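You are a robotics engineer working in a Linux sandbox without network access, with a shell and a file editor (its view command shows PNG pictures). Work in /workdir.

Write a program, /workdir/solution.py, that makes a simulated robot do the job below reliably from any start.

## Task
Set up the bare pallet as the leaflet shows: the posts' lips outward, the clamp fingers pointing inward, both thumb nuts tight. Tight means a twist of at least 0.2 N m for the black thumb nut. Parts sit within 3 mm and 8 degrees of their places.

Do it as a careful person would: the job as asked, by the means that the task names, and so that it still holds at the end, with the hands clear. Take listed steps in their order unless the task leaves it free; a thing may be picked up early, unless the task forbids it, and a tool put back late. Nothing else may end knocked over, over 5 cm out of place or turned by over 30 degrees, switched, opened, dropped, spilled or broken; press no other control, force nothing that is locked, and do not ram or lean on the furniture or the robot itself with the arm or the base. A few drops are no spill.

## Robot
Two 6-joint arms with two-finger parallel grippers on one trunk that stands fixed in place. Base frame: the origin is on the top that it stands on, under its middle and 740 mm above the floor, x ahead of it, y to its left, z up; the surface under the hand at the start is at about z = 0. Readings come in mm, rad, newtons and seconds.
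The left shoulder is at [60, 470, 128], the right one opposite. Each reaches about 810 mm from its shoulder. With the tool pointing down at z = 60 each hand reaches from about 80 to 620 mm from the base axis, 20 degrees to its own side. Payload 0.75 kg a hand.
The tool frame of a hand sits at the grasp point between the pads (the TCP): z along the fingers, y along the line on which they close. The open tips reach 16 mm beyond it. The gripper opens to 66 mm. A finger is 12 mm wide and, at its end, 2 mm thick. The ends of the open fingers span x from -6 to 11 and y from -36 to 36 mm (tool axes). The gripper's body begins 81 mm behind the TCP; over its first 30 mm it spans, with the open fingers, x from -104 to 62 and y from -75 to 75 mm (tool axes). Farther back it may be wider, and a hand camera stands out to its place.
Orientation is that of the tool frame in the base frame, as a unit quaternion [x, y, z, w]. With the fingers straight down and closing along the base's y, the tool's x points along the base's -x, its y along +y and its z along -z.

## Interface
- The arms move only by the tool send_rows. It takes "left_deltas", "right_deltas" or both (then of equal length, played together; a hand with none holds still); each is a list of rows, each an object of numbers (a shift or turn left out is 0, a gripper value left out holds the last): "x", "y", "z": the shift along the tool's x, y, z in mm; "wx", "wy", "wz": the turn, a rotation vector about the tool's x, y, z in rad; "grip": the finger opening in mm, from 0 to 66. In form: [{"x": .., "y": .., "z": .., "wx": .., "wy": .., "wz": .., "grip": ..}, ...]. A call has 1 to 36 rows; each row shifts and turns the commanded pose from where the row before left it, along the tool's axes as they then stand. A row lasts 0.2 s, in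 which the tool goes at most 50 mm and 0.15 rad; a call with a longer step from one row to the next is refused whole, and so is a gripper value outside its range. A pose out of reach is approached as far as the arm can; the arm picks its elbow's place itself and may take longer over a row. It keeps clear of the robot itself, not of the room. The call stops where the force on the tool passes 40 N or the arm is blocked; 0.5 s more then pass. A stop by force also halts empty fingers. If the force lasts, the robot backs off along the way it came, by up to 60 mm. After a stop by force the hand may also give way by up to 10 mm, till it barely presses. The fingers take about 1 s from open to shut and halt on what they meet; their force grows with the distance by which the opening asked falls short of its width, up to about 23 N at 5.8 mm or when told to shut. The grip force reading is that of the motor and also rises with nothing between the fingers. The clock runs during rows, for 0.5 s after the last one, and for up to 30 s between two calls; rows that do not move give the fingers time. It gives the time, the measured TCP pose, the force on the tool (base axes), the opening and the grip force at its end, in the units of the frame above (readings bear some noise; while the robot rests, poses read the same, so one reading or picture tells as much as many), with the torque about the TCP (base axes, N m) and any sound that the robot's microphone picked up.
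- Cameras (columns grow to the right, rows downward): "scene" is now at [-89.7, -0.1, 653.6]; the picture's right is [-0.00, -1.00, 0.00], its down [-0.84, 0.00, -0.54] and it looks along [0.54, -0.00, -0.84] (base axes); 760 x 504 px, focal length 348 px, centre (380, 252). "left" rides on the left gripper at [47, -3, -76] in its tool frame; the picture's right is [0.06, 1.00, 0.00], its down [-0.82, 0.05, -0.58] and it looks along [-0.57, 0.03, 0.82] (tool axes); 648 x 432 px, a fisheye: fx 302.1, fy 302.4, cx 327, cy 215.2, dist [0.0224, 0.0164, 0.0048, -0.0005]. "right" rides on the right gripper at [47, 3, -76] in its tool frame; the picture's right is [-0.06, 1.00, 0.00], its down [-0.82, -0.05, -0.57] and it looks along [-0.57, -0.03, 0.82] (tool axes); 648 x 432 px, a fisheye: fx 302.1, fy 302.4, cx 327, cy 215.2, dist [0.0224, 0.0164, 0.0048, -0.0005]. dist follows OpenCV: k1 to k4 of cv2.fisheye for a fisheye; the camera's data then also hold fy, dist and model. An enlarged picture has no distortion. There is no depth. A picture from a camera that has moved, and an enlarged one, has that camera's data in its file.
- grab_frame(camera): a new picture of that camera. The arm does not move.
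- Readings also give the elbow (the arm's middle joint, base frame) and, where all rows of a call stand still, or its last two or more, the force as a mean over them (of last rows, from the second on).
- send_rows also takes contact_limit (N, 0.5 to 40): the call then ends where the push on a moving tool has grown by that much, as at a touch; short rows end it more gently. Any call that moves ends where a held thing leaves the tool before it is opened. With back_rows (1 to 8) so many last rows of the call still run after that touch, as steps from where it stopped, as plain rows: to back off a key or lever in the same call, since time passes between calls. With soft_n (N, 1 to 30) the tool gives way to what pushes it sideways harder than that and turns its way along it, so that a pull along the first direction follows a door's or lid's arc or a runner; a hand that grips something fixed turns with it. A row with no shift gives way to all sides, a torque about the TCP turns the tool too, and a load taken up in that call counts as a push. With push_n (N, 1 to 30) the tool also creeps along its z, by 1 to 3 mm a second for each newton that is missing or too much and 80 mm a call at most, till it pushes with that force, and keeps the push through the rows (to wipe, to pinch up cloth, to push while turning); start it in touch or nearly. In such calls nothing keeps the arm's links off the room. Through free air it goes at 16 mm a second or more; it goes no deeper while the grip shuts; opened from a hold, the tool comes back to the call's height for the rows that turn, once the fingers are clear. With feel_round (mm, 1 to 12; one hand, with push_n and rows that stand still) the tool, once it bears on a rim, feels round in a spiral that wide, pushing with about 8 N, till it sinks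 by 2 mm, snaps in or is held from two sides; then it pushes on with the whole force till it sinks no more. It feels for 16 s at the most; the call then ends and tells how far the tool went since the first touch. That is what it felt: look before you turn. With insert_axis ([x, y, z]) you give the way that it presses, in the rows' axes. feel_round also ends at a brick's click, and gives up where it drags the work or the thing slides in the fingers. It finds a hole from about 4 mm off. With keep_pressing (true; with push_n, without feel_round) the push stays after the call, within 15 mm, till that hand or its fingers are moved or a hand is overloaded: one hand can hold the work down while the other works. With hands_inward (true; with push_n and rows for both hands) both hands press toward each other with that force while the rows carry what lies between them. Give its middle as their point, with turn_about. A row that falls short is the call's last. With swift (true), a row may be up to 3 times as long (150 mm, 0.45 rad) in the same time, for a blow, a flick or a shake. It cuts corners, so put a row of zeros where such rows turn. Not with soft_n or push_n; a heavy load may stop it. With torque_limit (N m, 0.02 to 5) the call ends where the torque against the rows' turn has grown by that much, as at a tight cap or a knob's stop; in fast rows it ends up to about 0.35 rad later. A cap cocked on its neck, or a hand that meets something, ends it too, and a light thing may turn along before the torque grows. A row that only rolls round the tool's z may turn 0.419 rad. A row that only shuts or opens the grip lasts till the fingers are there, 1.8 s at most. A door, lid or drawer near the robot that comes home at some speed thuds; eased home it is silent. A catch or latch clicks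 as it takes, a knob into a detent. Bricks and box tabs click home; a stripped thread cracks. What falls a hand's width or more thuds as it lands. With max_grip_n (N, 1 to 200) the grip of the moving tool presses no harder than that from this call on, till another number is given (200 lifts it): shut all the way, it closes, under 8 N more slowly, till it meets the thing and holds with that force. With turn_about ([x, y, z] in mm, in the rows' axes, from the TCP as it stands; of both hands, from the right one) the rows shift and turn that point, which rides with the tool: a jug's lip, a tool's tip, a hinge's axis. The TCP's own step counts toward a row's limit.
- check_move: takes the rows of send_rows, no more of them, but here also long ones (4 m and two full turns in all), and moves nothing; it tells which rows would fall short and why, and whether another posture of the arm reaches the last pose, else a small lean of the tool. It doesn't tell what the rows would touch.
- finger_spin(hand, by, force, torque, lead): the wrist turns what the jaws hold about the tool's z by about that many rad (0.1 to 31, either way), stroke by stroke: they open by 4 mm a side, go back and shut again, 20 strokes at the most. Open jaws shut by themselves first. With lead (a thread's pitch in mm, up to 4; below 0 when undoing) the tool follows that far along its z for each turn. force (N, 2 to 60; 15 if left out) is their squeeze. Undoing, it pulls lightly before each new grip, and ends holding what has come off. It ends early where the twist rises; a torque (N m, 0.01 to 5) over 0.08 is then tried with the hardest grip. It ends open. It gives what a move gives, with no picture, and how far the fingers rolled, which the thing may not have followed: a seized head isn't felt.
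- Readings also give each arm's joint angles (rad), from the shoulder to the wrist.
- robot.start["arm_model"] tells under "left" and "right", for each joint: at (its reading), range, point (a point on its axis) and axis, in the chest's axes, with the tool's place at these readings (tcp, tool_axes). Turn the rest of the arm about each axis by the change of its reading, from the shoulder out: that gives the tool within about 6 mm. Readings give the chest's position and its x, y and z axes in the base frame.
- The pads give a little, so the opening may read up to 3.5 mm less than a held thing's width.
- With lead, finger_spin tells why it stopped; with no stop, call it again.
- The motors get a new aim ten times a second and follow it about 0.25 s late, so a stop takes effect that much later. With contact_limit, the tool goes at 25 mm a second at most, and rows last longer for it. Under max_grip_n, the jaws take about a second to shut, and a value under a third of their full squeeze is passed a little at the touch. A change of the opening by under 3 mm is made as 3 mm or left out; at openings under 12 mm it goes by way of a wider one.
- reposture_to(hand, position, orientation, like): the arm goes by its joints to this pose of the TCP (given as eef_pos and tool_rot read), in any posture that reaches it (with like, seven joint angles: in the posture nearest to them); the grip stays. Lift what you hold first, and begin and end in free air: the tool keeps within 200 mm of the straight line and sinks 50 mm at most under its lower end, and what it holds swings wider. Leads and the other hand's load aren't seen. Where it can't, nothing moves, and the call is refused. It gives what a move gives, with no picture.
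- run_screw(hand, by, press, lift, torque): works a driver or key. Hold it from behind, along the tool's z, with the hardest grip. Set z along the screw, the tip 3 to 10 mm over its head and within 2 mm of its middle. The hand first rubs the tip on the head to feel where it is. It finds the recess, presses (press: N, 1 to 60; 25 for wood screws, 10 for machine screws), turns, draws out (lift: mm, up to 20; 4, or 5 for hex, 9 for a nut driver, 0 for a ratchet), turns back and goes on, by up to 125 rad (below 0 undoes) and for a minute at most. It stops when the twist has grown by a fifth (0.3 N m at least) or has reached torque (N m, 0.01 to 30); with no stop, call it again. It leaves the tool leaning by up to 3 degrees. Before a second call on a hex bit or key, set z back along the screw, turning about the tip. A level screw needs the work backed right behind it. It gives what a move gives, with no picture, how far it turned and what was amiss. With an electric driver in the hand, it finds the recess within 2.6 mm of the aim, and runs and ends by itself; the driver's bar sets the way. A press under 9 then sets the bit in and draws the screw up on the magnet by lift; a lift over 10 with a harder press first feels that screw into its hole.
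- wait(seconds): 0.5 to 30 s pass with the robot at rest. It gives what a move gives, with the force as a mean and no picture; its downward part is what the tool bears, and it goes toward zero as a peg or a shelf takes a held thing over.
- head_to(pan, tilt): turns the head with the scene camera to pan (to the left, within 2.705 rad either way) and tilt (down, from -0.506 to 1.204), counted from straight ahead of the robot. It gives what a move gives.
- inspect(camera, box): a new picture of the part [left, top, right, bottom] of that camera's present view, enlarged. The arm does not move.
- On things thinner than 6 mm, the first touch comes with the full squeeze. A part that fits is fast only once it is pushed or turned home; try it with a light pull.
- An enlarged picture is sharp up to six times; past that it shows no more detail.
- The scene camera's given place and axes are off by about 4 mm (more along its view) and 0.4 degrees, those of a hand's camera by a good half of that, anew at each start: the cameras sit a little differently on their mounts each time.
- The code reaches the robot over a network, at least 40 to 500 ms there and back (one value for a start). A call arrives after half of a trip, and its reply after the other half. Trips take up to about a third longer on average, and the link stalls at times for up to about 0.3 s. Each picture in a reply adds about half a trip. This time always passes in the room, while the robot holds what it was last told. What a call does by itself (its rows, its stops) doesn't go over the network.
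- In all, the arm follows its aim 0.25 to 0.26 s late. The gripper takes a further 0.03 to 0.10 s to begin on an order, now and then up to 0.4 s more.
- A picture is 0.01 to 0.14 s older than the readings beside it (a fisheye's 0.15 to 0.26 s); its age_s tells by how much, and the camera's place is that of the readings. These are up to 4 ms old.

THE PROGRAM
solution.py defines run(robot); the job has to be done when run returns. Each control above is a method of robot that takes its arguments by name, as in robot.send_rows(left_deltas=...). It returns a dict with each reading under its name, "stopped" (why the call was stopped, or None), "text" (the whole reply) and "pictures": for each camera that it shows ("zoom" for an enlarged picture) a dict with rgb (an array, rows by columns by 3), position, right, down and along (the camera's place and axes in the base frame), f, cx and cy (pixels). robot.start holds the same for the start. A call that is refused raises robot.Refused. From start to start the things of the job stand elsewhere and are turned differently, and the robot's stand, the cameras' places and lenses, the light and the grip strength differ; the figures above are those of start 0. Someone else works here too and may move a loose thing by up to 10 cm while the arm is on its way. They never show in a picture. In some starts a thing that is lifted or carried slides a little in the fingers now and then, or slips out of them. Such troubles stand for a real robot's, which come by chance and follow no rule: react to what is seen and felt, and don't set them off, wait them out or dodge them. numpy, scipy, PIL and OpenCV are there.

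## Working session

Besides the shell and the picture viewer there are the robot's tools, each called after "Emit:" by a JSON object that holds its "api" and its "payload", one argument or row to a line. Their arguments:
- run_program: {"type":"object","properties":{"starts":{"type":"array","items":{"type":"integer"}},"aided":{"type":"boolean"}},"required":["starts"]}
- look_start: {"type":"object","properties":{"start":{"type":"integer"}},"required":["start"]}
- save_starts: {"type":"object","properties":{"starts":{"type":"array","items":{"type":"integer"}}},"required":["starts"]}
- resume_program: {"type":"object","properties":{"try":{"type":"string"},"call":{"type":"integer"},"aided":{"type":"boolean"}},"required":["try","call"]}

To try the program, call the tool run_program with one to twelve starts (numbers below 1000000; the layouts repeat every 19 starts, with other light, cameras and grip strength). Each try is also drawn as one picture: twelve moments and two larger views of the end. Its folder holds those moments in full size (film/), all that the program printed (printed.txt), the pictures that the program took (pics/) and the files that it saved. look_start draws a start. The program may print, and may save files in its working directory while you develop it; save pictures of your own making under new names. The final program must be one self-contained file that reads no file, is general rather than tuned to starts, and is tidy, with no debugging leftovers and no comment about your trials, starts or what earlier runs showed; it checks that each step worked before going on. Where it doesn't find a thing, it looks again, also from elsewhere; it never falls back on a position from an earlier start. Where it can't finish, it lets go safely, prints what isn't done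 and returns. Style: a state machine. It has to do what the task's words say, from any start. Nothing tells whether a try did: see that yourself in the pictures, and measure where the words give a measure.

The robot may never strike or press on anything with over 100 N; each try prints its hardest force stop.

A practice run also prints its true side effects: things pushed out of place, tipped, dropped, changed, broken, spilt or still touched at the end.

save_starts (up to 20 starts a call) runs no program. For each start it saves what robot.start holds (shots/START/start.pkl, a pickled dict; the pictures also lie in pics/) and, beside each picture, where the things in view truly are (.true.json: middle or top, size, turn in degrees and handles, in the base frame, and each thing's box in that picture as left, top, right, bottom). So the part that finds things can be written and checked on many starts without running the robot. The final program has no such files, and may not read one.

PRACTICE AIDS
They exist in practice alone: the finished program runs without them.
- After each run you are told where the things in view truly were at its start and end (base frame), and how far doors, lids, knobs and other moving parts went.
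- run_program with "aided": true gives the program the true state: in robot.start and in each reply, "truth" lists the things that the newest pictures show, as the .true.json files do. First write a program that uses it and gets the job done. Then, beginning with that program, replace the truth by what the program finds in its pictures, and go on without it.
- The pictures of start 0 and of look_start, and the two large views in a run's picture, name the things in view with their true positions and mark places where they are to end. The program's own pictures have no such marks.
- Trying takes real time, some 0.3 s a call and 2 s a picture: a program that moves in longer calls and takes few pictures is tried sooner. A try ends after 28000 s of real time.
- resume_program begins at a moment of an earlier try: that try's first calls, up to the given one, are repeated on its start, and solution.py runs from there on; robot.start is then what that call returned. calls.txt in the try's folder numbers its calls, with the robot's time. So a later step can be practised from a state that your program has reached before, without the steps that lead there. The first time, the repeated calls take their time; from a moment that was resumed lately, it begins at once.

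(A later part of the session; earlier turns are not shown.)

```bash
cd /workdir; cat src/p0_head.py src/p1_shapes.py src/p2_vision.py
```

```text
"""Sets up the fixture pallet as its leaflet shows.

The pallet is the reference for everything: the head camera and both arms are calibrated
against its outline and holes, and parts are located by fitting their shapes to edges in the
pictures. A state machine (class Job) takes each part through find, plan, pick, fit and check.
Lengths are in mm and angles in rad; poses are 4 x 4 matrices in the base frame.
"""
import collections
import contextlib
import functools
import itertools
import math
from dataclasses import dataclass
from enum import Enum, auto

import cv2
import numpy as np
from scipy.spatial.transform import Rotation

DEG = math.pi / 180
UP = np.array([0.0, 0.0, 1.0])
norm = np.linalg.norm
inv = np.linalg.inv


# ------------------------------------------------------------------ poses

def rot(vector):
    return Rotation.from_rotvec(np.array(vector, float)).as_matrix()


def rotvec(matrix):
    return Rotation.from_matrix(matrix).as_rotvec()


def rot_x(a):
    c, s = math.cos(a), math.sin(a)
    return np.array([[1.0, 0, 0], [0, c, -s], [0, s, c]])


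def rot_y(a):
    c, s = math.cos(a), math.sin(a)
    return np.array([[c, 0, s], [0, 1.0, 0], [-s, 0, c]])


def rot_z(a):
    c, s = math.cos(a), math.sin(a)
    return np.array([[c, -s, 0], [s, c, 0], [0, 0, 1.0]])


def pose(rotation=None, place=(0, 0, 0)):
    T = np.eye(4)
    T[:3, 3] = place
    if rotation is not None:
        T[:3, :3] = rotation
    return T


def apply(T, points):
    return np.asarray(points, float) @ T[:3, :3].T + T[:3, 3]


def shifted(T, by):
    """The pose, or the stack of poses, moved by that vector."""
    return T + np.outer(np.r_[by, 0], [0, 0, 0, 1])


def lifted(T, height):
    return shifted(T, UP * height)


def displaced(T, twist, pivot):
    """T turned by twist[:3] about the pivot, then shifted by twist[3:]."""
    R = rot(twist[:3])
    return pose(R @ T[:3, :3], R @ (T[:3, 3] - pivot) + pivot + twist[3:])


def twist_between(A, B, pivot):
    """The twist about the pivot that takes pose A to pose B."""
    D = B @ inv(A)
    return np.r_[rotvec(D[:3, :3]), apply(D, pivot) - pivot]


def unit(v):
    return v / (norm(v, axis=-1, keepdims=True) + 1e-12)


def angle_between(a, b):
    return math.acos(np.clip(unit(a) @ unit(b), -1, 1))


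def wrapped(a):
    return (a + math.pi) % (2 * math.pi) - math.pi


def spread(turn, shift):
    """Covariance of a twist from standard deviations (one number or three for each half)."""
    return np.diag(np.r_[np.broadcast_to(turn, 3), np.broadcast_to(shift, 3)] ** 2.0)


# ------------------------------------------------------------------ shapes

GREY = np.full(3, 1 / 3)
CONTRAST = {                      # weights of R, G, B under which a material stands out
    'blue': np.array([-0.8, -0.2, 1.0]), 'green': np.array([-0.8, 1.3, -0.5]),
    'red': np.array([0.8, -0.4, -0.4]), 'brass': np.array([0.45, 0.0, -1.0]),
    'black': -GREY, 'slate': -GREY, 'white': GREY, 'metal': None}
COLOURS = ('blue', 'green', 'red', 'brass')


def along(a, b, step):
    """Evenly spaced points on a straight edge, and its direction."""
    n = max(1, round(norm(b - a) / step))
    return a + np.outer((np.arange(n) + 0.5) / n, b - a), np.tile(unit(b - a), (n, 1))


def ring(radius, z, centre=(0, 0), sides=40):
    a = np.arange(sides) * 2 * math.pi / sides
    return np.c_[centre[0] + radius * np.cos(a), centre[1] + radius * np.sin(a), np.full(sides, z)]


def oblong(x0, x1, y0, y1, z):
    return np.array([[x0, y0, z], [x1, y0, z], [x1, y1, z], [x0, y1, z]], float)


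class Solid:
    """A convex piece between two anticlockwise outlines, with samples of its edges."""

    def __init__(self, low, high, material, step=2.0):
        self.material, self.corners, self.count = material, np.vstack([low, high]), len(low)
        sides = unit(np.cross(np.roll(low, -1, 0) - low, high - low))
        self.normals = np.vstack([sides, UP, -UP])
        self.offsets = np.r_[(sides * low).sum(1), high[0, 2], -low[0, 2]]
        self.middle = self.corners.mean(0)
        self.radius = norm(self.corners - self.middle, axis=1).max()
        self.round = self.count > 8
        rows = []
        for i in range(self.count):
            j = (i + 1) % self.count
            for a, b, other, sharp in ((low[i], low[j], -UP, 1), (high[i], high[j], UP, 1),
                                       (low[i], high[i], sides[i - 1], not self.round)):
                points, tangents = along(a, b, step)
                rows.append(np.c_[points, tangents, np.tile(np.r_[sides[i], other, sharp], (len(points), 1))])
        self.samples = np.vstack(rows)

    def crossed(self, eye, points, grow=0.0):
        """Where the rays from the eye through the points enter this piece (1 at the point; else inf)."""
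        rays = points - eye
        entry = np.full(len(points), np.inf)
        near = norm(np.cross(unit(rays), self.middle - eye), axis=1) < self.radius + 2 * abs(grow)
        if near.any():
            slope = rays[near] @ self.normals.T
            slope[abs(slope) < 1e-9] = 1e-9
            at = (self.offsets + grow - self.normals @ eye) / slope
            first = np.where(slope < 0, at, 0).max(1)
            last = np.where(slope > 0, at, np.inf).min(1)
            entry[near] = np.where(first < last, first, np.inf)
        return entry

    def distance(self, points):
        """About how far the points lie outside the piece (negative inside)."""
        depth = points @ self.normals.T - self.offsets
        if self.round:
            depth = np.c_[depth[:, :-2].max(1), depth[:, -2:]]
        return norm(np.maximum(depth, 0), axis=1) + np.minimum(depth.max(1), 0)


def box(x0, x1, y0, y1, z0, z1, material, step=2.0):
    return Solid(oblong(x0, x1, y0, y1, z0), oblong(x0, x1, y0, y1, z1), material, step)


def drum(radius, z0, z1, material, top=None, centre=(0, 0)):
    return Solid(ring(radius, z0, centre), ring(top or radius, z1, centre), material)


def mark(outline, facing=1, dark_inside=True, step=2.0):
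    """Samples of a flat light-to-dark edge: point, tangent, way to the dark side, face normal."""
    rows = []
    for a, b in zip(outline, np.roll(outline, -1, 0)):
        points, tangents = along(a, b, step)
        dark = np.cross(UP, tangents) * (1 if dark_inside else -1)
        rows.append(np.c_[points, tangents, dark, np.tile(UP * facing, (len(points), 1))])
    return np.vstack(rows)


def bore(radius, z, facing=1, centre=(0, 0)):
    return mark(ring(radius, z, centre, 20), facing)


@dataclass
class Edges:
    """Edge samples in a shape's frame, as seen from one place."""
    points: np.ndarray
    tangents: np.ndarray
    outward: np.ndarray
    weights: np.ndarray           # colour weights under which the picture steps at the edge
    signed: np.ndarray            # whether it must step down going outward
    faint: np.ndarray             # whether the step may be too weak to show

    def __getitem__(self, keep):
        return Edges(*(a[keep] for a in vars(self).values()))

    def __len__(self):
        return len(self.points)


class Shape:
    """Convex pieces and flat marks. Edges of the pieces are used only if they are 'outlined'."""

    def __init__(self, solids, marks=(), outlined=True):
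        self.solids, self.outlined = solids, outlined
        self.marks = np.vstack(marks) if len(marks) else np.zeros((0, 12))
        self.corners = np.vstack([s.corners for s in solids])
        self.middle = (self.corners.min(0) + self.corners.max(0)) / 2
        self.radius = norm(self.corners - self.middle, axis=1).max()

    def distance(self, points):
        return np.min([s.distance(points) for s in self.solids], 0)

    def edges(self, eye):
        m = self.marks[((eye - self.marks[:, :3]) * self.marks[:, 9:]).sum(1) > 0]
        for solid in self.solids:
            m = m[solid.crossed(eye, m[:, :3] + 0.3 * m[:, 9:], 0.05) > 1]
        faint = np.full(len(m), self.solids[0].material in ('black', 'metal'))
        groups = [(m[:, :3], m[:, 3:6], m[:, 6:9], np.tile(GREY, (len(m), 1)), ~faint, faint)]
        if self.outlined:
            groups += [self._edges_of(solid, eye) for solid in self.solids]
        return Edges(*(np.concatenate(column) for column in zip(*groups)))

    def _edges_of(self, solid, eye):
        s = solid.samples
        sight = unit(eye - s[:, :3])
        one, two = (sight * s[:, 6:9]).sum(1) > 0, (sight * s[:, 9:12]).sum(1) > 0
        keep = (one != two) | (one & (s[:, 12] > 0))
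        s, contour, sight = s[keep], (one != two)[keep], sight[keep]
        points, tangents = s[:, :3], s[:, 3:6]
        across = unit(np.cross(tangents, sight))
        outward = across * np.sign((across * (s[:, 6:9] + s[:, 9:12])).sum(1) + 1e-9)[:, None]
        own = CONTRAST[solid.material]
        signed = contour & (own is not None)
        weights = np.where(signed[:, None], GREY if own is None else own, GREY)
        seen = np.ones(len(s), bool)
        for other in self.solids:
            if other is solid:
                continue
            gap = (other.crossed(eye, points, -0.05) - 1) * norm(eye - points, axis=1)
            seen &= gap > -0.05
            backed = contour & np.isfinite(other.crossed(eye, points + 0.8 * outward))
            if other.material == solid.material or solid.material == 'metal':
                signed[backed], weights[backed] = False, GREY
            if other.material == solid.material or solid.round:
                inner = other.distance(points + 0.4 * unit(s[:, 6:9] + s[:, 9:12])) < 0.36
                seen &= ~(inner & ~contour)
            if solid.material == 'black' and other.material == 'red':
                weights[backed] = -CONTRAST['red']
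        return tuple(a[seen] for a in (points, tangents, outward, weights, signed, ~signed))


def post(height, material):
    return Shape([Solid(oblong(-5, 5, -5, 5, -16), oblong(-7, 7, -7, 7, -14), material),
                  box(-7, 7, -7, 7, -14, 0, material), box(-12.95, 12.95, -12.95, 12.95, 0, height, material),
                  box(4.1, 12.95, -12.95, 12.95, height, height + 13.9, material)])


PALLET_TOP = 32.0
STUD_TOP, GUIDE_TOP = 62.0, 47.0
STUD_U, STUD_V, GUIDE_V = 5.0, 60.0, 79.0


def pallet_shape():
    """Origin on the top's middle line, x toward the round end."""
    arc = np.linspace(-math.pi / 2, math.pi / 2, 25)
    outline = np.vstack([[[-145, 90, 0], [-145, -90, 0]], np.c_[135 + 90 * np.cos(arc), 90 * np.sin(arc), 0 * arc]])
    solids = [Solid(outline - [0, 0, PALLET_TOP], outline, 'white', 50)]
    marks = [mark(outline, dark_inside=False, step=6), mark(oblong(160.3, 200, -9.9, 9.9, 0), step=4)]
    marks += [bore(6.13, 0, centre=(u, 0)) for u in (-55, 65)]
    for side in (-1, 1):
        solids += [drum(4, 0, STUD_TOP, 'metal', centre=(STUD_U, side * STUD_V)),
                   drum(2.5, 0, GUIDE_TOP, 'metal', centre=(STUD_U, side * GUIDE_V))]
        marks += [bore(4.08, 0, centre=(u, side * 58)) for u in (-60, 60)]
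        marks += [mark(oblong(u - 7.3, u + 7.3, side * 52 - 7.3, side * 52 + 7.3, 0), step=2.5) for u in (-120, 115)]
    return Shape(solids, marks, outlined=False)


def finger_piece(side, opening, back, front, step=50.0):
    """A piece of a gripper finger between two sections (x from, x to, inner y, outer y, z)."""
    def section(x0, x1, inner, outer, z):
        return oblong(x0, x1, *sorted((side * (opening / 2 + inner), side * (opening / 2 + outer))), z)
    return Solid(section(*back), section(*front), 'black', step)


PAD_MIDDLE, TIP = 4.0, 16.0       # of the gripper's pads along the tool's x, and their end along its z
FINGER_END = (-0.9, 9.2, -0.1, 1.7, TIP)


def fingertips(opening):
    shape = Shape([finger_piece(side, opening, (-10.1, 13.5, 2.4, 15, -10), FINGER_END, 1.5) for side in (-1, 1)])
    for solid in shape.solids:
        solid.samples = solid.samples[solid.samples[:, 2] > -9] * np.r_[np.ones(12), 0]
    return shape


@functools.lru_cache(maxsize=None)
def _fingers(opening):
    sections = [(-15, 16, 7, 32, -81), (-15, 30, 6, 32, -64), (-17, 24, 4, 30, -44),
                (-10.1, 13.5, 1.5, 15, -10), FINGER_END]
    return Shape([finger_piece(side, opening, *pair) for side in (-1, 1) for pair in zip(sections, sections[1:])])


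def fingers(opening):
    """Both gripper fingers in the tool frame."""
    return _fingers(round(opening))


@dataclass(eq=False)
class Grip:
    """A way to take a part: how wide it is between the fingers, and points that may lie between their tips."""
    width: float
    points: tuple
    cost: float = 0.0
    skew: float = 0.0             # a grip at such an angle to the part's faces serves only to turn it,
    roll: float = 0.0             # and one rolled so about its length serves only to tip it over


def grip_at(width, *heights, cost=0.0):
    return Grip(width, tuple((0, 0, z) for z in heights), cost)


@dataclass(eq=False)
class Kind:
    """A kind of thing. Its frame has z up as it sits on the pallet, and its origin on what bears it."""
    name: str
    shape: Shape
    cue: str                      # the colour by which it is spotted
    rests: tuple                  # directions in its frame that can point down
    headings: tuple = None        # in its frame, which a hand that takes it can face; None: any
    grips: tuple = ()             # the usual one, then those for a part in a tight spot
    seats: tuple = ()             # its places in the pallet's frame
    entry: float = 16.0           # how far over its seat it comes clear of its hole or stud
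    wobble: float = 0.0           # what it costs more to stand it on the bench

    @property
    def round(self):
        return self.headings is None

    @property
    def foot(self):
        """Its lowest point on its axis: the end of its peg, if it has one."""
        return UP * self.shape.corners[:, 2].min()


def seats(*places, z=0.0):
    return tuple(pose(rot_z(turn * DEG), (u, v, z)) for u, v, turn in places)


X, Y = np.eye(3)[:2]
SQUARE = (0, 90 * DEG, 180 * DEG, 270 * DEG)
STUDS = ((STUD_U, -STUD_V, 90), (STUD_U, STUD_V, -90))
PALLET = pallet_shape()
LEAFLET = Shape([box(x, x + 15, -211, 211, -3, 0, 'white', 300) for x in range(0, 300, 15)],
                [mark(oblong(0, 300, -211, 211, 0), dark_inside=False, step=6)], outlined=False)
LEAFLET_SLOPE = 60 * DEG
BLOCK_TOP = 22.0
BLOCK = Kind('block', Shape([box(-58, 58, -58, 58, 0, BLOCK_TOP, 'slate', 5)]), 'slate', (-UP,), SQUARE)
PAD = Kind('rest pad',
           Shape([drum(4.8, -16, -14.5, 'metal', top=6), drum(6, -14.5, 0, 'metal'), drum(14, 0, 18, 'metal'),
                  drum(14, 18, 24, 'black'), drum(14, 24, 26, 'black', top=12)]),
           'plain', (-UP, X, UP), None, (grip_at(28, 13), grip_at(12, -10, cost=20)),
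           seats((-55, 0, 0), (65, 0, 0)), wobble=8)
PIN = Kind('locating pin',
           Shape([drum(3, -16, -14.8, 'brass', top=4), drum(4, -14.8, 0, 'brass'), drum(7.5, 0, 26, 'brass'),
                  drum(4, 26, 41, 'brass'), drum(4, 41, 48, 'brass', top=1.5)]),
           'brass', (-UP, X), None, (grip_at(15, 14), grip_at(8, -10, 36, cost=20)),
           seats((-60, -58, 0), (60, 58, 0)), wobble=12)
TALL_POST = Kind('tall post', post(44, 'blue'), 'blue', (-UP, X, -X, Y, -Y), SQUARE,
                 (grip_at(26, 22, 32), grip_at(26, 8, 40, cost=12), grip_at(14, -10, cost=20)),
                 seats((-120, -52, 180), (-120, 52, 180)), wobble=4)
SHORT_POST = Kind('short post', post(26, 'green'), 'green', (-UP, X, -X, Y, -Y, unit(np.array([-13.9, 0, 17.05]))), SQUARE,
                  (grip_at(26, 14), grip_at(26, 6, 22, cost=12), grip_at(14, -10, cost=20)),
                  seats((115, -52, 0), (115, 52, 0)), wobble=2)
SLEEVE = Kind('spacer sleeve', Shape([drum(10, 0, 36, 'metal')], [bore(4.55, 36), bore(4.55, 0, -1)]),
              'plain', (-UP, X), None, (grip_at(20, 22), grip_at(20, 7, 31, cost=12)), seats(*STUDS), STUD_TOP)
CLAMP = Kind('clamp finger',
             Shape([box(-26.85, 32, -10.85, 10.85, 0, 12, 'red'), box(32, 41.5, -10.5, 10.5, 0.6, 11.4, 'black')],
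                   [bore(r, z, up, (x, 0)) for r, x in ((4.93, 0), (3.5, -19)) for z, up in ((12, 1), (0, -1))]),
             'red', (-UP, Y), SQUARE[::2],
             (Grip(21.7, ((4, 0, 10),)), Grip(21.7, ((-18, 0, 10), (28, 0, 10)), 15),
              *(Grip(35, ((4, 0, 10),), 15, skew * DEG) for skew in (-35, 35)), Grip(12, ((4, -7, 6),), 30, roll=90 * DEG)),
             seats(*STUDS, z=36), STUD_TOP - 36)
NUT = Kind('thumb nut',
           Shape([drum(8, 0, 3, 'black'), drum(13.9, 3, 15, 'black')], [bore(4.37, 15), bore(4.37, 0, -1)]),
           'plain', (-UP, X, UP), None, (grip_at(28, 11.5), grip_at(28, 6, cost=12)), seats(*STUDS, z=48), STUD_TOP - 48)
PARTS = (PAD, PIN, TALL_POST, SHORT_POST, SLEEVE, CLAMP, NUT)      # in the leaflet's order

# ------------------------------------------------------------------ fitting shapes to pictures

class View:
    """A picture with its lens; 'pose' is the best estimate of the camera's pose."""

    def __init__(self, picture):
        self.rgb = picture['rgb']
        u, _, vt = np.linalg.svd(np.array([picture['right'], picture['down'], picture['along']]).T)
        self.read = pose(u @ vt, picture['position'])
        self.pose = self.read
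        self.focal = np.array([picture['f'], picture.get('fy', picture['f'])])
        self.centre = np.array([picture['cx'], picture['cy']]) - 0.5
        self.bend = picture.get('dist')
        self.size = np.array(self.rgb.shape[1::-1])
        self.image = cv2.GaussianBlur(self.rgb.astype(np.float32), (0, 0), 0.8)
        self.blockers = []        # (shape, pose) of the robot's own parts in the picture
        self._slopes = None

    @property
    def eye(self):
        return self.pose[:3, 3]

    def _bent(self, angle):
        a2, k = angle * angle, self.bend
        return 1 + a2 * (k[0] + a2 * (k[1] + a2 * (k[2] + a2 * k[3])))

    def project(self, points):
        p = (np.atleast_2d(points) - self.eye) @ self.pose[:3, :3]
        if self.bend is None:
            return p[:, :2] / np.maximum(p[:, 2:], 1e-3) * self.focal + self.centre
        r = norm(p[:, :2], axis=1) + 1e-9
        angle = np.minimum(np.arctan2(r, p[:, 2]), 1.5)
        return p[:, :2] * (angle * self._bent(angle) / r)[:, None] * self.focal + self.centre

    def rays(self, pixels):
        m = (np.atleast_2d(pixels) - self.centre) / self.focal
        if self.bend is None:
            return unit(np.c_[m, np.ones(len(m))]) @ self.pose[:3, :3].T
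        r = norm(m, axis=1) + 1e-9
        angle = r
        for _ in range(10):
            angle = r / self._bent(angle)
        return np.c_[m * (np.sin(angle) / r)[:, None], np.cos(angle)] @ self.pose[:3, :3].T

    def at_height(self, pixels, z):
        rays = self.rays(pixels)
        return self.eye + rays * ((z - self.eye[2]) / np.minimum(rays[:, 2], -1e-3))[:, None]

    def shows(self, pixels, margin=3):
        inside = ((pixels >= margin) & (pixels < self.size - 1 - margin)).all(-1)
        return inside if self.bend is None else inside & (norm(pixels - self.centre, axis=-1) < 335)

    def scale(self, point):
        """Pixels to a mm at that point."""
        return self.focal[0] / norm(point - self.eye)

    def colours(self, pixels):
        pixels = pixels.astype(np.float32)
        return cv2.remap(self.image, pixels[..., 0], pixels[..., 1], cv2.INTER_CUBIC, borderMode=cv2.BORDER_REPLICATE)

    @property
    def slopes(self):
        if self._slopes is None:
            smooth = cv2.GaussianBlur(self.image, (0, 0), 1.3)
            self._slopes = np.concatenate([cv2.Sobel(smooth, cv2.CV_32F, *d) / 8 for d in ((1, 0), (0, 1))], 2)
        return self._slopes


def stitched(tiles):
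    """One view from equally enlarged parts of a picture, with their exposure evened out."""
    corners = np.rint([[tiles[0]['cy'] - tile['cy'], tiles[0]['cx'] - tile['cx']] for tile in tiles]).astype(int)
    rows, columns, _ = tiles[0]['rgb'].shape
    rgb = np.zeros((*(corners.max(0) + [rows, columns]), 3), np.float32)
    for tile, (y, x) in zip(tiles, corners):
        part = tile['rgb'].astype(np.float32)
        seams = [(rgb[y:y + rows, x - 1], part[:, 0])] if x else []
        seams += [(rgb[y - 1, x:x + columns], part[0])] if y else []
        gain = np.median(np.vstack([(old + 1) / (new + 1) for old, new in seams]), 0) if seams else 1
        rgb[y:y + rows, x:x + columns] = part * gain
    return View({**tiles[0], 'rgb': rgb})


@dataclass
class Fit:
    pose: np.ndarray
    information: np.ndarray       # about the twist round the pivot, from the pictures alone
    share: float                  # of the clear edges that should show, the share that does
    count: int
    total: int
    faint_count: int
    faint_total: int


def visible_edges(shape, T, view, others=()):
    """The shape's edges that the view should show past the other (shape, pose) pairs."""
    edges = shape.edges(apply(inv(T), view.eye))
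    points = apply(T, edges.points)
    keep = view.shows(view.project(points))
    if shape is PALLET:           # where its side shows as a narrow band, the upper and lower edge get mixed up
        pixels, normals = outline_in(view, T, edges)
        band = ((view.project(points - UP * PALLET_TOP) - pixels) * normals).sum(1)
        keep &= (abs(band - 7) > 6) | (PALLET.solids[0].distance(edges.points - UP) < -0.5)
    dark = edges.signed & (edges.weights.sum(1) < -0.5) | edges.faint
    for other, U in (*others, *view.blockers):
        back = inv(U)
        eye, local = apply(back, view.eye), apply(back, points)
        if not (norm(np.cross(unit(local - eye), other.middle - eye), axis=1) < other.radius + 2).any():
            continue
        for solid in other.solids:
            if solid.material == 'white':
                keep &= (solid.crossed(eye, local, -1.0) > 1)
                continue
            entry = solid.crossed(eye, local, 0.6)
            keep &= (entry > 1) & ~(dark & np.isfinite(entry) & (solid.material == 'black'))
    return edges[keep]


def outline_in(view, T, edges):
    """Pixels of the edge samples, and the outward normals in the picture."""
    pixels = view.project(apply(T, edges.points))
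    tangents = unit(view.project(apply(T, edges.points + 0.2 * edges.tangents)) - pixels)
    normals = np.c_[-tangents[:, 1], tangents[:, 0]]
    outward = view.project(apply(T, edges.points + 0.2 * edges.outward)) - pixels
    return pixels, normals * np.where((normals * outward).sum(1) < 0, -1, 1)[:, None]


def find_steps(view, pixels, normals, edges, reach):
    """How far along each normal the picture steps as that edge should, and whether it does."""
    way = np.arange(-reach - 1.0, reach + 1.01, 0.5)
    profile = (view.colours(pixels[:, None] + way[None, :, None] * normals[:, None]) * edges.weights[:, None]).sum(2)
    step = profile[:, :-2] - profile[:, 2:]
    step = np.where(edges.signed[:, None], step, abs(step))
    way = way[1:-1]
    peak = np.zeros(step.shape, bool)
    peak[:, 1:-1] = (step[:, 1:-1] >= step[:, :-2]) & (step[:, 1:-1] > step[:, 2:])
    rank = np.sqrt(np.maximum(step, 0)) * peak * np.exp(-0.5 * (way / reach) ** 2)
    best, row = rank.argmax(1).clip(1, len(way) - 2), np.arange(len(pixels))
    before, at, after = (step[row, best + k] for k in (-1, 0, 1))
    offset = way[best] + 0.25 * (before - after) / np.minimum(before - 2 * at + after, -1e-6)
    return offset, np.where(peak[row, best], at, 0)


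def lies_on(spots, others, normals, spacing):
    """Which spots in a picture lie on the line through the others, which are about 'spacing' apart."""
    gaps = spots[:, None] - others
    return ((abs((gaps * normals).sum(2)) < 2.5) & (norm(gaps, axis=2) < spacing + 2)).any(1)


def pixel_motion(view, points, pivot):
    """How the points' pixels move with a twist about the pivot (n x 2 x 6)."""
    base = view.project(points)
    by_shift = np.stack([(view.project(points + 0.05 * e) - base) / 0.05 for e in np.eye(3)], 2)
    by_turn = np.cross((points - pivot)[:, None], by_shift)
    return np.concatenate([by_turn, by_shift], 2)


def best_shift(view, T, edges, reach):
    """The shift in pixels at which the edges agree best with the picture, and how well (0 to 1)."""
    if len(edges) < 8:
        return np.zeros(2), 0.0
    edges, stride = edges[::max(1, len(edges) // 110)], min(max(1.5, reach / 16), 3.0)
    pixels, normals = outline_in(view, T, edges)
    way = np.arange(-math.ceil(reach / stride), math.ceil(reach / stride) + 1) * stride
    shifts = np.stack(np.meshgrid(way, way), -1).reshape(-1, 2)
    shifts = shifts[norm(shifts, axis=1) <= reach + stride / 2]
    at = np.rint(pixels[:, None] + shifts).astype(int).clip(0, view.size - 1)
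    weights = np.c_[edges.weights * normals[:, :1], edges.weights * normals[:, 1:]].astype(np.float32)
    step = -np.einsum('nsk,nk->ns', view.slopes[at[..., 1], at[..., 0]], weights)
    step = np.where(edges.signed[:, None], step, abs(step))
    worth = np.where(edges.faint, 0.5, 1.0)
    score = worth @ (np.maximum(step, 0) / (abs(step) + np.where(edges.faint, 2.0, 4.0)[:, None])) / worth.sum()
    return shifts[score.argmax()], float(score.max())


def slid(view, T, edges, shift, pivot, covariance):
    """The likeliest pose whose outline lies by that shift from the outline at T."""
    J = pixel_motion(view, apply(T, edges.points.mean(0, keepdims=True)), pivot)[0]
    return displaced(T, covariance @ J.T @ np.linalg.solve(J @ covariance @ J.T + 0.1 * np.eye(2), shift), pivot)


def fit_shape(shape, views, expected, covariance, start=None, others=(), pivot=None, reach=5.0):
    """Fits the shape's pose to the edges in the views, given an expected pose and its spread."""
    T = expected if start is None else start
    pivot = apply(expected, shape.middle) if pivot is None else pivot
    prior = inv(covariance)
    information, tally = np.zeros((6, 6)), np.zeros((2, 2))
    reaches = [r for r in (12.0, 8.0, 5.0, 3.5) if r <= reach] + [2.5, 2.0, 1.5]
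    for index, r in enumerate(reaches):
        if index % 2 == 0:
            visible = [visible_edges(shape, T, view, others) for view in views]
        rows, offsets, trust, tally = [], [], [], np.zeros((2, 2))
        for view, edges in zip(views, visible):
            if not len(edges):
                continue
            pixels, normals = outline_in(view, T, edges)
            offset, step = find_steps(view, pixels, normals, edges, r)
            found = step > np.where(edges.faint, 2.5, 3.5)
            for faint in (0, 1):
                kind = edges.faint == faint
                tally[faint] += (found & kind & (abs(offset) < 1.2)).sum(), kind.sum()
            spots, clear = pixels + offset[:, None] * normals, found & ~edges.faint       # faint edges stray to these
            mixed_up = lies_on(spots, spots[clear], normals[clear], 1.5 * view.scale(apply(T, shape.middle)))
            found &= ~edges.faint | ~mixed_up & (abs(offset) < (4 if clear.sum() > 12 else np.inf))
            J = np.einsum('ni,nij->nj', normals, pixel_motion(view, apply(T, edges.points), pivot))
            rows.append(J[found])
            offsets.append(offset[found])
            trust.append((np.minimum(step / 10, 1) * np.where(edges.faint, 0.5, 1.0))[found])
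        if not rows:
            break
        J, offset, trust = np.vstack(rows), np.concatenate(offsets), np.concatenate(trust)
        away, change = twist_between(expected, T, pivot), np.zeros(6)
        for _ in range(4):
            weight = trust / (1 + ((offset - J @ change) / (0.3 * r)) ** 2)
            information = J.T @ (J * weight[:, None])
            change = np.linalg.solve(information + prior, J.T @ (weight * offset) - prior @ away)
        T = displaced(T, change, pivot)
    shares = tally[:, 0] / np.maximum(tally[:, 1], 1)
    return Fit(T, information, shares[0], *tally.ravel())


def search_shape(shape, view, expected, covariance, reach, turns=(0.0,), others=(), pivot=None):
    """Like fit_shape, but first tries shifts of up to 'reach' pixels and turns about the vertical."""
    pivot = apply(expected, shape.middle) if pivot is None else pivot
    best, start = -1.0, expected
    for turn in turns:
        T = displaced(expected, np.r_[0, 0, turn, 0, 0, 0], pivot)
        edges = visible_edges(shape, T, view, others)
        shift, score = best_shift(view, T, edges, reach)
        if score > max(best, 0):
            best, start = score, slid(view, T, edges, shift, pivot, covariance)
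    return fit_shape(shape, [view], expected, covariance, start, others, pivot, np.clip(1.5 * view.scale(apply(start, shape.middle)), 5, 12))


def merit(fit):
    """How well a fitted shape explains the picture, up to 1."""
    return (fit.count + 0.5 * fit.faint_count) / (fit.total + 0.5 * fit.faint_total + 4)


def fit_held(shape, view, hand, held, others, reach):
    """Fits a gripped shape. It is taken to have slid or swung in the fingers only where the picture clearly says so."""
    axes = np.kron(np.eye(2), hand[:3, :3])
    snug, loose = (axes @ spread(np.array([0.5, swing, 0.5]) * DEG, [slide, 0.7, slide]) @ axes.T for swing, slide in ((1.5, 1.5), (4, 5)))
    best = fit_shape(shape, [view], hand @ held, snug, others=others, reach=8)
    to_beat = merit(best) + 0.13
    for swing in (0, -7, 7, -14, 14, -22, 22, -32, 32):
        if to_beat < 0.88:
            T = hand @ displaced(held, np.r_[0, swing * DEG, 0, 0, 0, 0], np.array([PAD_MIDDLE, 0, TIP - 6]))
            fit = search_shape(shape, view, T, loose, reach, others=others)
            fit = fit_shape(shape, [view], T, loose, fit.pose, others)
            worth = merit(fit) - 0.3 * norm(rotvec(fit.pose[:3, :3].T @ (hand @ held)[:3, :3]))
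            if worth > to_beat:
                best, to_beat = fit, worth
    return best
```

```bash
cd /workdir; cat src/p3_arm.py
```

```text
# ------------------------------------------------------------------ the robot

UPPER_ARM, FOREARM, HAND_LENGTH = 305.94, 300.0, 199.7
ELBOW_BEND = math.atan2(60, 300)
EASY_REACH = 595.0                # of the wrist, from the shoulder
JOINTS_LOW = np.array([-2.6, -1.7, ELBOW_BEND + 0.22, -2.6, 0.25, -2.95])
JOINTS_HIGH = np.array([2.6, 1.2, 2.95, 2.6, 2.17, 2.95])
JOINTS_USUAL = np.array([0.8, 0.4, 1.1, 0.0, 1.5, 0.0])
FRICTION = np.array([4.0, 12.0, 8.0, 4.0, 5.0, 4.5]) / 1000     # how far a joint trails its aim
DITHER = np.array([6.0, 15.0, -12.0, 5.0, 7.0, 6.0]) / 1000
RUN_UP = FRICTION * [3.5, 0, 3.5, 3.5, 3.5, 3.5]                # after which it surely trails
SAG = np.array([0.0, 7.0, 0.0, 0.0, 0.0, 0.0]) / 1000           # how far it rests off its aim
WIDE_OPEN = 66.0
BENCH_MIDDLE = np.array([350.0, 0.0, 30.0])
ERROR_SPREAD = np.r_[np.array([0.7, 0.6, 0.7, 2, 2, 2]) * DEG, np.full(6, 0.1 * DEG),
                     np.full(3, 0.2 * DEG), np.full(3, 3.0), np.full(3, 0.25 * DEG), np.full(3, 1.5)]


class Trouble(Exception):
    """A step did not work out."""


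class Stopped(Trouble):
    """A move ended early, or was refused."""


class NoWay(Trouble):
    """The hand has no clear way to a pose."""


class Unseen(Trouble):
    """A part does not show where it should be."""


class Rig:
    """The link to the robot, with its latest readings."""

    def __init__(self, robot):
        self.robot, self.readings = robot, dict(robot.start)
        self.arms = [Arm(self, 'left'), Arm(self, 'right')]

    def call(self, control, **arguments):
        try:
            reply = getattr(self.robot, control)(**arguments)
        except self.robot.Refused as refusal:
            raise Stopped(f'{control} was refused: {refusal}') from refusal
        self.readings.update(reply)
        return reply

    def picture(self, camera, window=None):
        if window is None:
            return View(self.call('grab_frame', camera=camera)['pictures'][camera])
        return View(self.call('inspect', camera=camera, box=[round(float(b)) for b in window])['pictures']['zoom'])

    def panorama(self, fine=False):
        """One large picture of the bench, put together from enlarged parts of the head camera's view."""
        width, lefts, tops = (190, (0, 190, 380, 570), (63, 189, 315)) if fine else (285, (0, 237, 474), (63, 252))
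        tiles = [self.call('inspect', camera='scene', box=[x, y, x + width, y + width * 504 // 760])['pictures']['zoom']
                 for y in tops for x in lefts]
        return stitched(tiles)


class Arm:
    """One arm: its kinematics, what is known of its errors, and its moves.

    Joints are given as the motors read them. The errors (joint offsets and gains, a shift of the
    base and one of the hand) turn them into the hand's true pose; a Kalman filter learns them.
    """

    def __init__(self, rig, name):
        self.rig, self.name = rig, name
        self.side = 1 if name == 'left' else -1
        self.shoulder = np.add(rig.readings['chest position'], rig.readings['arm_model'][name]['point'][1])
        self.errors, self.doubt = np.zeros(24), np.diag(ERROR_SPREAD ** 2)
        self.lens = View(rig.readings['pictures'][name])
        self.joints = self.inverse(self.read_pose())
        self.aim = self.forward(self.joints - SAG)
        self.read_mount = self.mount = inv(self.read_pose()) @ self.lens.read
        self.settled = False      # whether it rests free of friction,
        self.rest, self.rests = self.joints, 0      # the joints at which it should, and how often in a row it has

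    def reading(self, what):
        return self.rig.readings[f'{self.name}_{what}']

    def read_pose(self):
        return pose(Rotation.from_quat(self.reading('tool_rot')).as_matrix(), self.reading('eef_pos'))

    @property
    def opening(self):
        return self.reading('opening')

    # ---- kinematics

    def elbow(self, q):
        return self.shoulder + rot_z(-self.side * q[0]) @ rot_y(q[1] + ELBOW_BEND)[:, 2] * UPPER_ARM

    def forward(self, q):
        R = rot_z(-self.side * q[0]) @ rot_y(q[1] + q[2])
        wrist = self.elbow(q) + R[:, 2] * FOREARM
        R = R @ rot_z(-self.side * q[3]) @ rot_y(q[4]) @ rot_z(-self.side * q[5])
        return pose(R, wrist + R[:, 2] * HAND_LENGTH)

    def inverse(self, T):
        """The joints for one pose or for a stack of poses. Out of reach, the elbow comes out straight."""
        x, y, z = (T[..., :3, 3] - HAND_LENGTH * T[..., :3, 2] - self.shoulder).T
        heading = np.arctan2(y, x)
        bend = np.arccos(np.clip((x * x + y * y + z * z - UPPER_ARM ** 2 - FOREARM ** 2) / (2 * UPPER_ARM * FOREARM), -1, 1))
        lean = np.arctan2(np.hypot(x, y), z) - np.arctan2(FOREARM * np.sin(bend), UPPER_ARM + FOREARM * np.cos(bend))
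        M = np.swapaxes(Rotation.from_euler('ZY', np.stack([heading, lean + bend], -1)).as_matrix(), -1, -2) @ T[..., :3, :3]
        return np.stack([-self.side * heading, lean - ELBOW_BEND, bend + ELBOW_BEND,
                         -self.side * np.arctan2(M[..., 1, 2], M[..., 0, 2]), np.arccos(np.clip(M[..., 2, 2], -1, 1)),
                         -self.side * np.arctan2(M[..., 2, 1], -M[..., 2, 0])], -1)

    def pose_at(self, q, errors=None):
        e = self.errors if errors is None else errors
        T = self.forward(q + e[:6] + e[6:12] * (q - JOINTS_USUAL)) @ pose(rot(e[18:21]), e[21:])
        return displaced(T, e[12:18], BENCH_MIDDLE)

    def joints_for(self, T):
        e = self.errors
        q = self.inverse(inv(displaced(np.eye(4), e[12:18], BENCH_MIDDLE)) @ T @ inv(pose(rot(e[18:21]), e[21:])))
        q = (q - e[:6] + e[6:12] * JOINTS_USUAL) / (1 + e[6:12])
        q[..., 5] = wrapped(q[..., 5])
        return q

    def raised(self, T, height):
        """The pose (or stack of poses) so much higher, drawn toward the shoulder where that is out of reach."""
        T = T.copy()
        T[..., 2, 3] += height
        wrist = T[..., :3, 3] - HAND_LENGTH * T[..., :3, 2] - self.shoulder
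        share = np.sqrt(np.maximum(EASY_REACH ** 2 - wrist[..., 2:] ** 2, 0)) / norm(wrist[..., :2], axis=-1, keepdims=True)
        T[..., :2, 3] -= wrist[..., :2] * np.maximum(1 - share, 0)
        return T

    @property
    def pose(self):
        return self.pose_at(self.joints)

    # ---- seeing

    def look(self, at=None, span=0.0):
        """A picture from the hand's camera; with 'at', an enlarged one of 'span' mm round that point."""
        window = None
        if at is not None:
            self.lens.pose = self.pose @ self.mount
            half = np.clip(self.lens.scale(at) * span / 2, 45, 180)
            middle = self.lens.project(at)[0].clip(half, self.lens.size - half)
            window = np.r_[middle - half, middle + half]
        view = self.rig.picture(self.name, window)
        self._take_joints(self.inverse(view.read @ inv(self.read_mount)))
        self.place_view(view)
        return view

    def place_view(self, view):
        view.pose = self.pose @ self.mount
        view.blockers = [(fingers(self.opening + 2), self.pose)]

    def _take_joints(self, q):
        self.joints = q
        if self.settled:
            self.aim = self.forward(self.rest + (q - self.rest) / self.rests - SAG)

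    def find_fingertips(self):
        """Learns where the camera sits on the hand from the open fingers' outline."""
        view = self.look(apply(self.pose, [0, 0, 5]), 82)
        view.pose, view.blockers = self.read_mount, []
        shape, loose = fingertips(self.opening), spread(0.01 * DEG, 3.0)
        fit = search_shape(shape, view, np.eye(4), loose, 50)
        fit = fit_shape(shape, [view], np.eye(4), loose, fit.pose, reach=12)
        if fit.share > 0.72:
            self.mount = inv(fit.pose) @ self.read_mount
        return fit.share > 0.72

    def sensitivity(self):
        """How the hand's twist about its grasp point depends on each of the errors."""
        T, steps = self.pose, np.diag(ERROR_SPREAD / 100)
        return np.stack([twist_between(T, self.pose_at(self.joints, self.errors + step), T[:3, 3]) / step.sum()
                         for step in steps], 1)

    def calibrate(self, view, pallet, others):
        """Learns from where the pallet shows in the view. Tells whether it showed clearly."""
        for _ in range(3):
            H, pivot = self.sensitivity(), self.pose[:3, 3]
            expected = H @ self.doubt @ H.T + H[:, :6] @ H[:, :6].T * 0.0005 ** 2 + spread(0.04 * DEG, 0.2)
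            turn, shift = (math.sqrt(np.trace(part)) for part in (expected[:3, :3], expected[3:, 3:]))
            start, rough = pallet, shift > 4
            if rough:
                turns = np.linspace(-2, 2, 7) * turn / 1.7
                start = search_shape(PALLET, view, pallet, expected, 35, turns, others, pivot).pose
            reach = 12 if rough else 4 + shift * view.scale(pivot)
            fit = fit_shape(PALLET, [view], pallet, 4 * expected, start, others, pivot, reach)
            twist = twist_between(fit.pose, pallet, pivot)
            surprise = twist @ np.linalg.solve(expected, twist)
            if fit.count < (120 if rough else 10) or fit.share < 0.62 or surprise > 150:
                return False
            self.errors = self.errors + self.doubt @ H.T @ np.linalg.solve(expected, twist)
            if norm(twist[:3]) < 0.7 * DEG:
                break
            self.place_view(view)
        weight = 4 * fit.information @ inv(expected @ (4 * fit.information) + np.eye(6))
        self.doubt = self.doubt - self.doubt @ H.T @ weight @ H @ self.doubt
        self._take_joints(self.joints_for(pallet @ inv(fit.pose) @ view.pose @ inv(self.mount)))
        self.place_view(view)
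        return True

    # ---- moving

    def _rows(self, aims):
        """Rows that lead the commanded pose through the aims. They are rounded as the robot rounds them."""
        rows = []
        for aim in aims:
            step = inv(self.aim) @ aim
            for left in range(1 + int(max(norm(step[:3, 3]) / 49, norm(rotvec(step[:3, :3])) / 0.148)), 0, -1):
                step = inv(self.aim) @ aim
                shift, turn = np.round(step[:3, 3] / left, 1), np.round(rotvec(step[:3, :3]) / left, 4)
                rows.append(dict(zip(('x', 'y', 'z', 'wx', 'wy', 'wz'), np.r_[shift, turn].tolist())))
                self.aim = self.aim @ pose(rot(turn), shift)
        return rows

    def use(self, control, **arguments):
        """Calls a control that moves this arm by its own rules."""
        try:
            return self.rig.call(control, **arguments)
        finally:
            self.aim, self.settled, self.rests = self.read_pose(), False, 0
            self.joints = self.inverse(self.aim)

    def play(self, rows, aim, **options):
        """Plays rows that bring the commanded pose to the aim. Tells why they were stopped, if they were."""
        rests = self.rests
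        stopped = self.use('send_rows', **{f'{self.name}_deltas': rows}, **options)['stopped']
        if not stopped:
            self.aim, self.rests = aim, rests
        return stopped

    def send(self, path, grip=None, **options):
        """Plays the joint aims of the path, one a row."""
        rows = self._rows([self.forward(q - SAG) for q in path])
        if grip is not None:
            rows[0]['grip'] = float(grip)
        for first in range(0, len(rows), 36):
            stopped = self.play(rows[first:first + 36], self.aim, **options)
            if stopped:
                raise Stopped(stopped)
        self.doubt[:6, :6] += np.eye(6) * (0.015 * DEG) ** 2

    def joint_line(self, a, b, pace):
        """Joints from a to b, easing in and out, at up to 'pace' mm a row."""
        probes = [self.forward(a + (b - a) * k / 4) for k in range(5)]
        length = max(max(norm(B[:3, 3] - A[:3, 3]) / pace, norm(rotvec(A[:3, :3].T @ B[:3, :3])) / 0.14)
                     for A, B in zip(probes, probes[1:]))
        share = np.linspace(0, 1, 3 + int(5 * length))[1:]
        return list(a + np.outer(share - 0.25 * np.sin(2 * math.pi * share) / (2 * math.pi), b - a))

    def straight_line(self, a, T, pace):
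        """Joints that take the hand straight from where joints a put it to T."""
        A = self.pose_at(a)
        twist = twist_between(A, T, A[:3, 3])
        count = 1 + int(max(norm(twist[3:]) / pace, norm(twist[:3]) / (0.006 * pace)))
        return [self.joints_for(displaced(A, twist * (k + 1) / count, A[:3, 3])) for k in range(count)]

    def follow(self, path, dither=0.0, grip=None, **options):
        """Follows the joints of the path, leading each by its friction.

        With dither, the joints then swing ever less about the last place, which frees them from
        their friction and leaves the hand there within a fraction of a millimetre.
        """
        steps = np.diff([self.joints, *path], axis=0)
        aims = [q + FRICTION * np.tanh(step / 0.001) for q, step in zip(path, steps)]
        if dither:
            sizes = np.linspace(dither, 0.4, 6 + 2 * round(2 * dither))
            aims += [path[-1] + DITHER * size * (-1) ** k for k, size in enumerate(sizes)] + [path[-1]]
        self.send(aims + aims[-1:] * (2 if dither else 3), grip, **options)
        if dither:
            self.rests = min(self.rests + 1, 3) if abs(path[-1] - self.rest)[:5].max() < 0.08 else 1
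            self.rest, self.settled = path[-1], True
            self._take_joints(self.joints)

    def glide(self, T, pace=12.0, dither=0.0, grip=None, **options):
        self.follow(self.straight_line(self.joints, T, pace), dither, grip, **options)

    def lower(self, T, height, lag=0.0):
        """Comes down to T from that height, each joint from one side. Returns the joints wanted.

        The joints then trail alike each time, and a press can follow without drifting sideways.
        """
        end = self.joints_for(T)
        way = end - self.joints_for(lifted(T, height))
        start = end - np.where(way > -0.002, 1, -1) * np.maximum(abs(way), RUN_UP)
        self.follow([*np.linspace(self.joints, start + lag, 4)[1:], *np.linspace(start, end, 6)[1:] + lag])
        return end

        self.play([{'grip': float(opening)}], self.aim)

    def relax(self):
        """Makes the present pose the commanded one, so that the hand does not spring when it lets go."""
        self.use('reposture_to', hand=self.name, position=self.reading('eef_pos'), orientation=self.reading('tool_rot'),
                 like=self.reading('joint angles'))

    def press_down(self, rows, force, **options):
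        """Lets the hand creep straight down till it pushes with that force."""
        way = -self.pose[2, :3]
        return self.use('send_rows', **{f'{self.name}_deltas': [{}] * min(rows, 36)}, push_n=force, insert_axis=way.tolist(), **options)

    def roll(self, by, step, **options):
        """Turns the last joint alone by that angle about the tool's z. Tells whether it got there."""
        count = 1 + int(abs(by) / step)
        return not self.play([{'wz': by / count}] * count + [{}], self.aim @ pose(rot_z(by)), **options)
```

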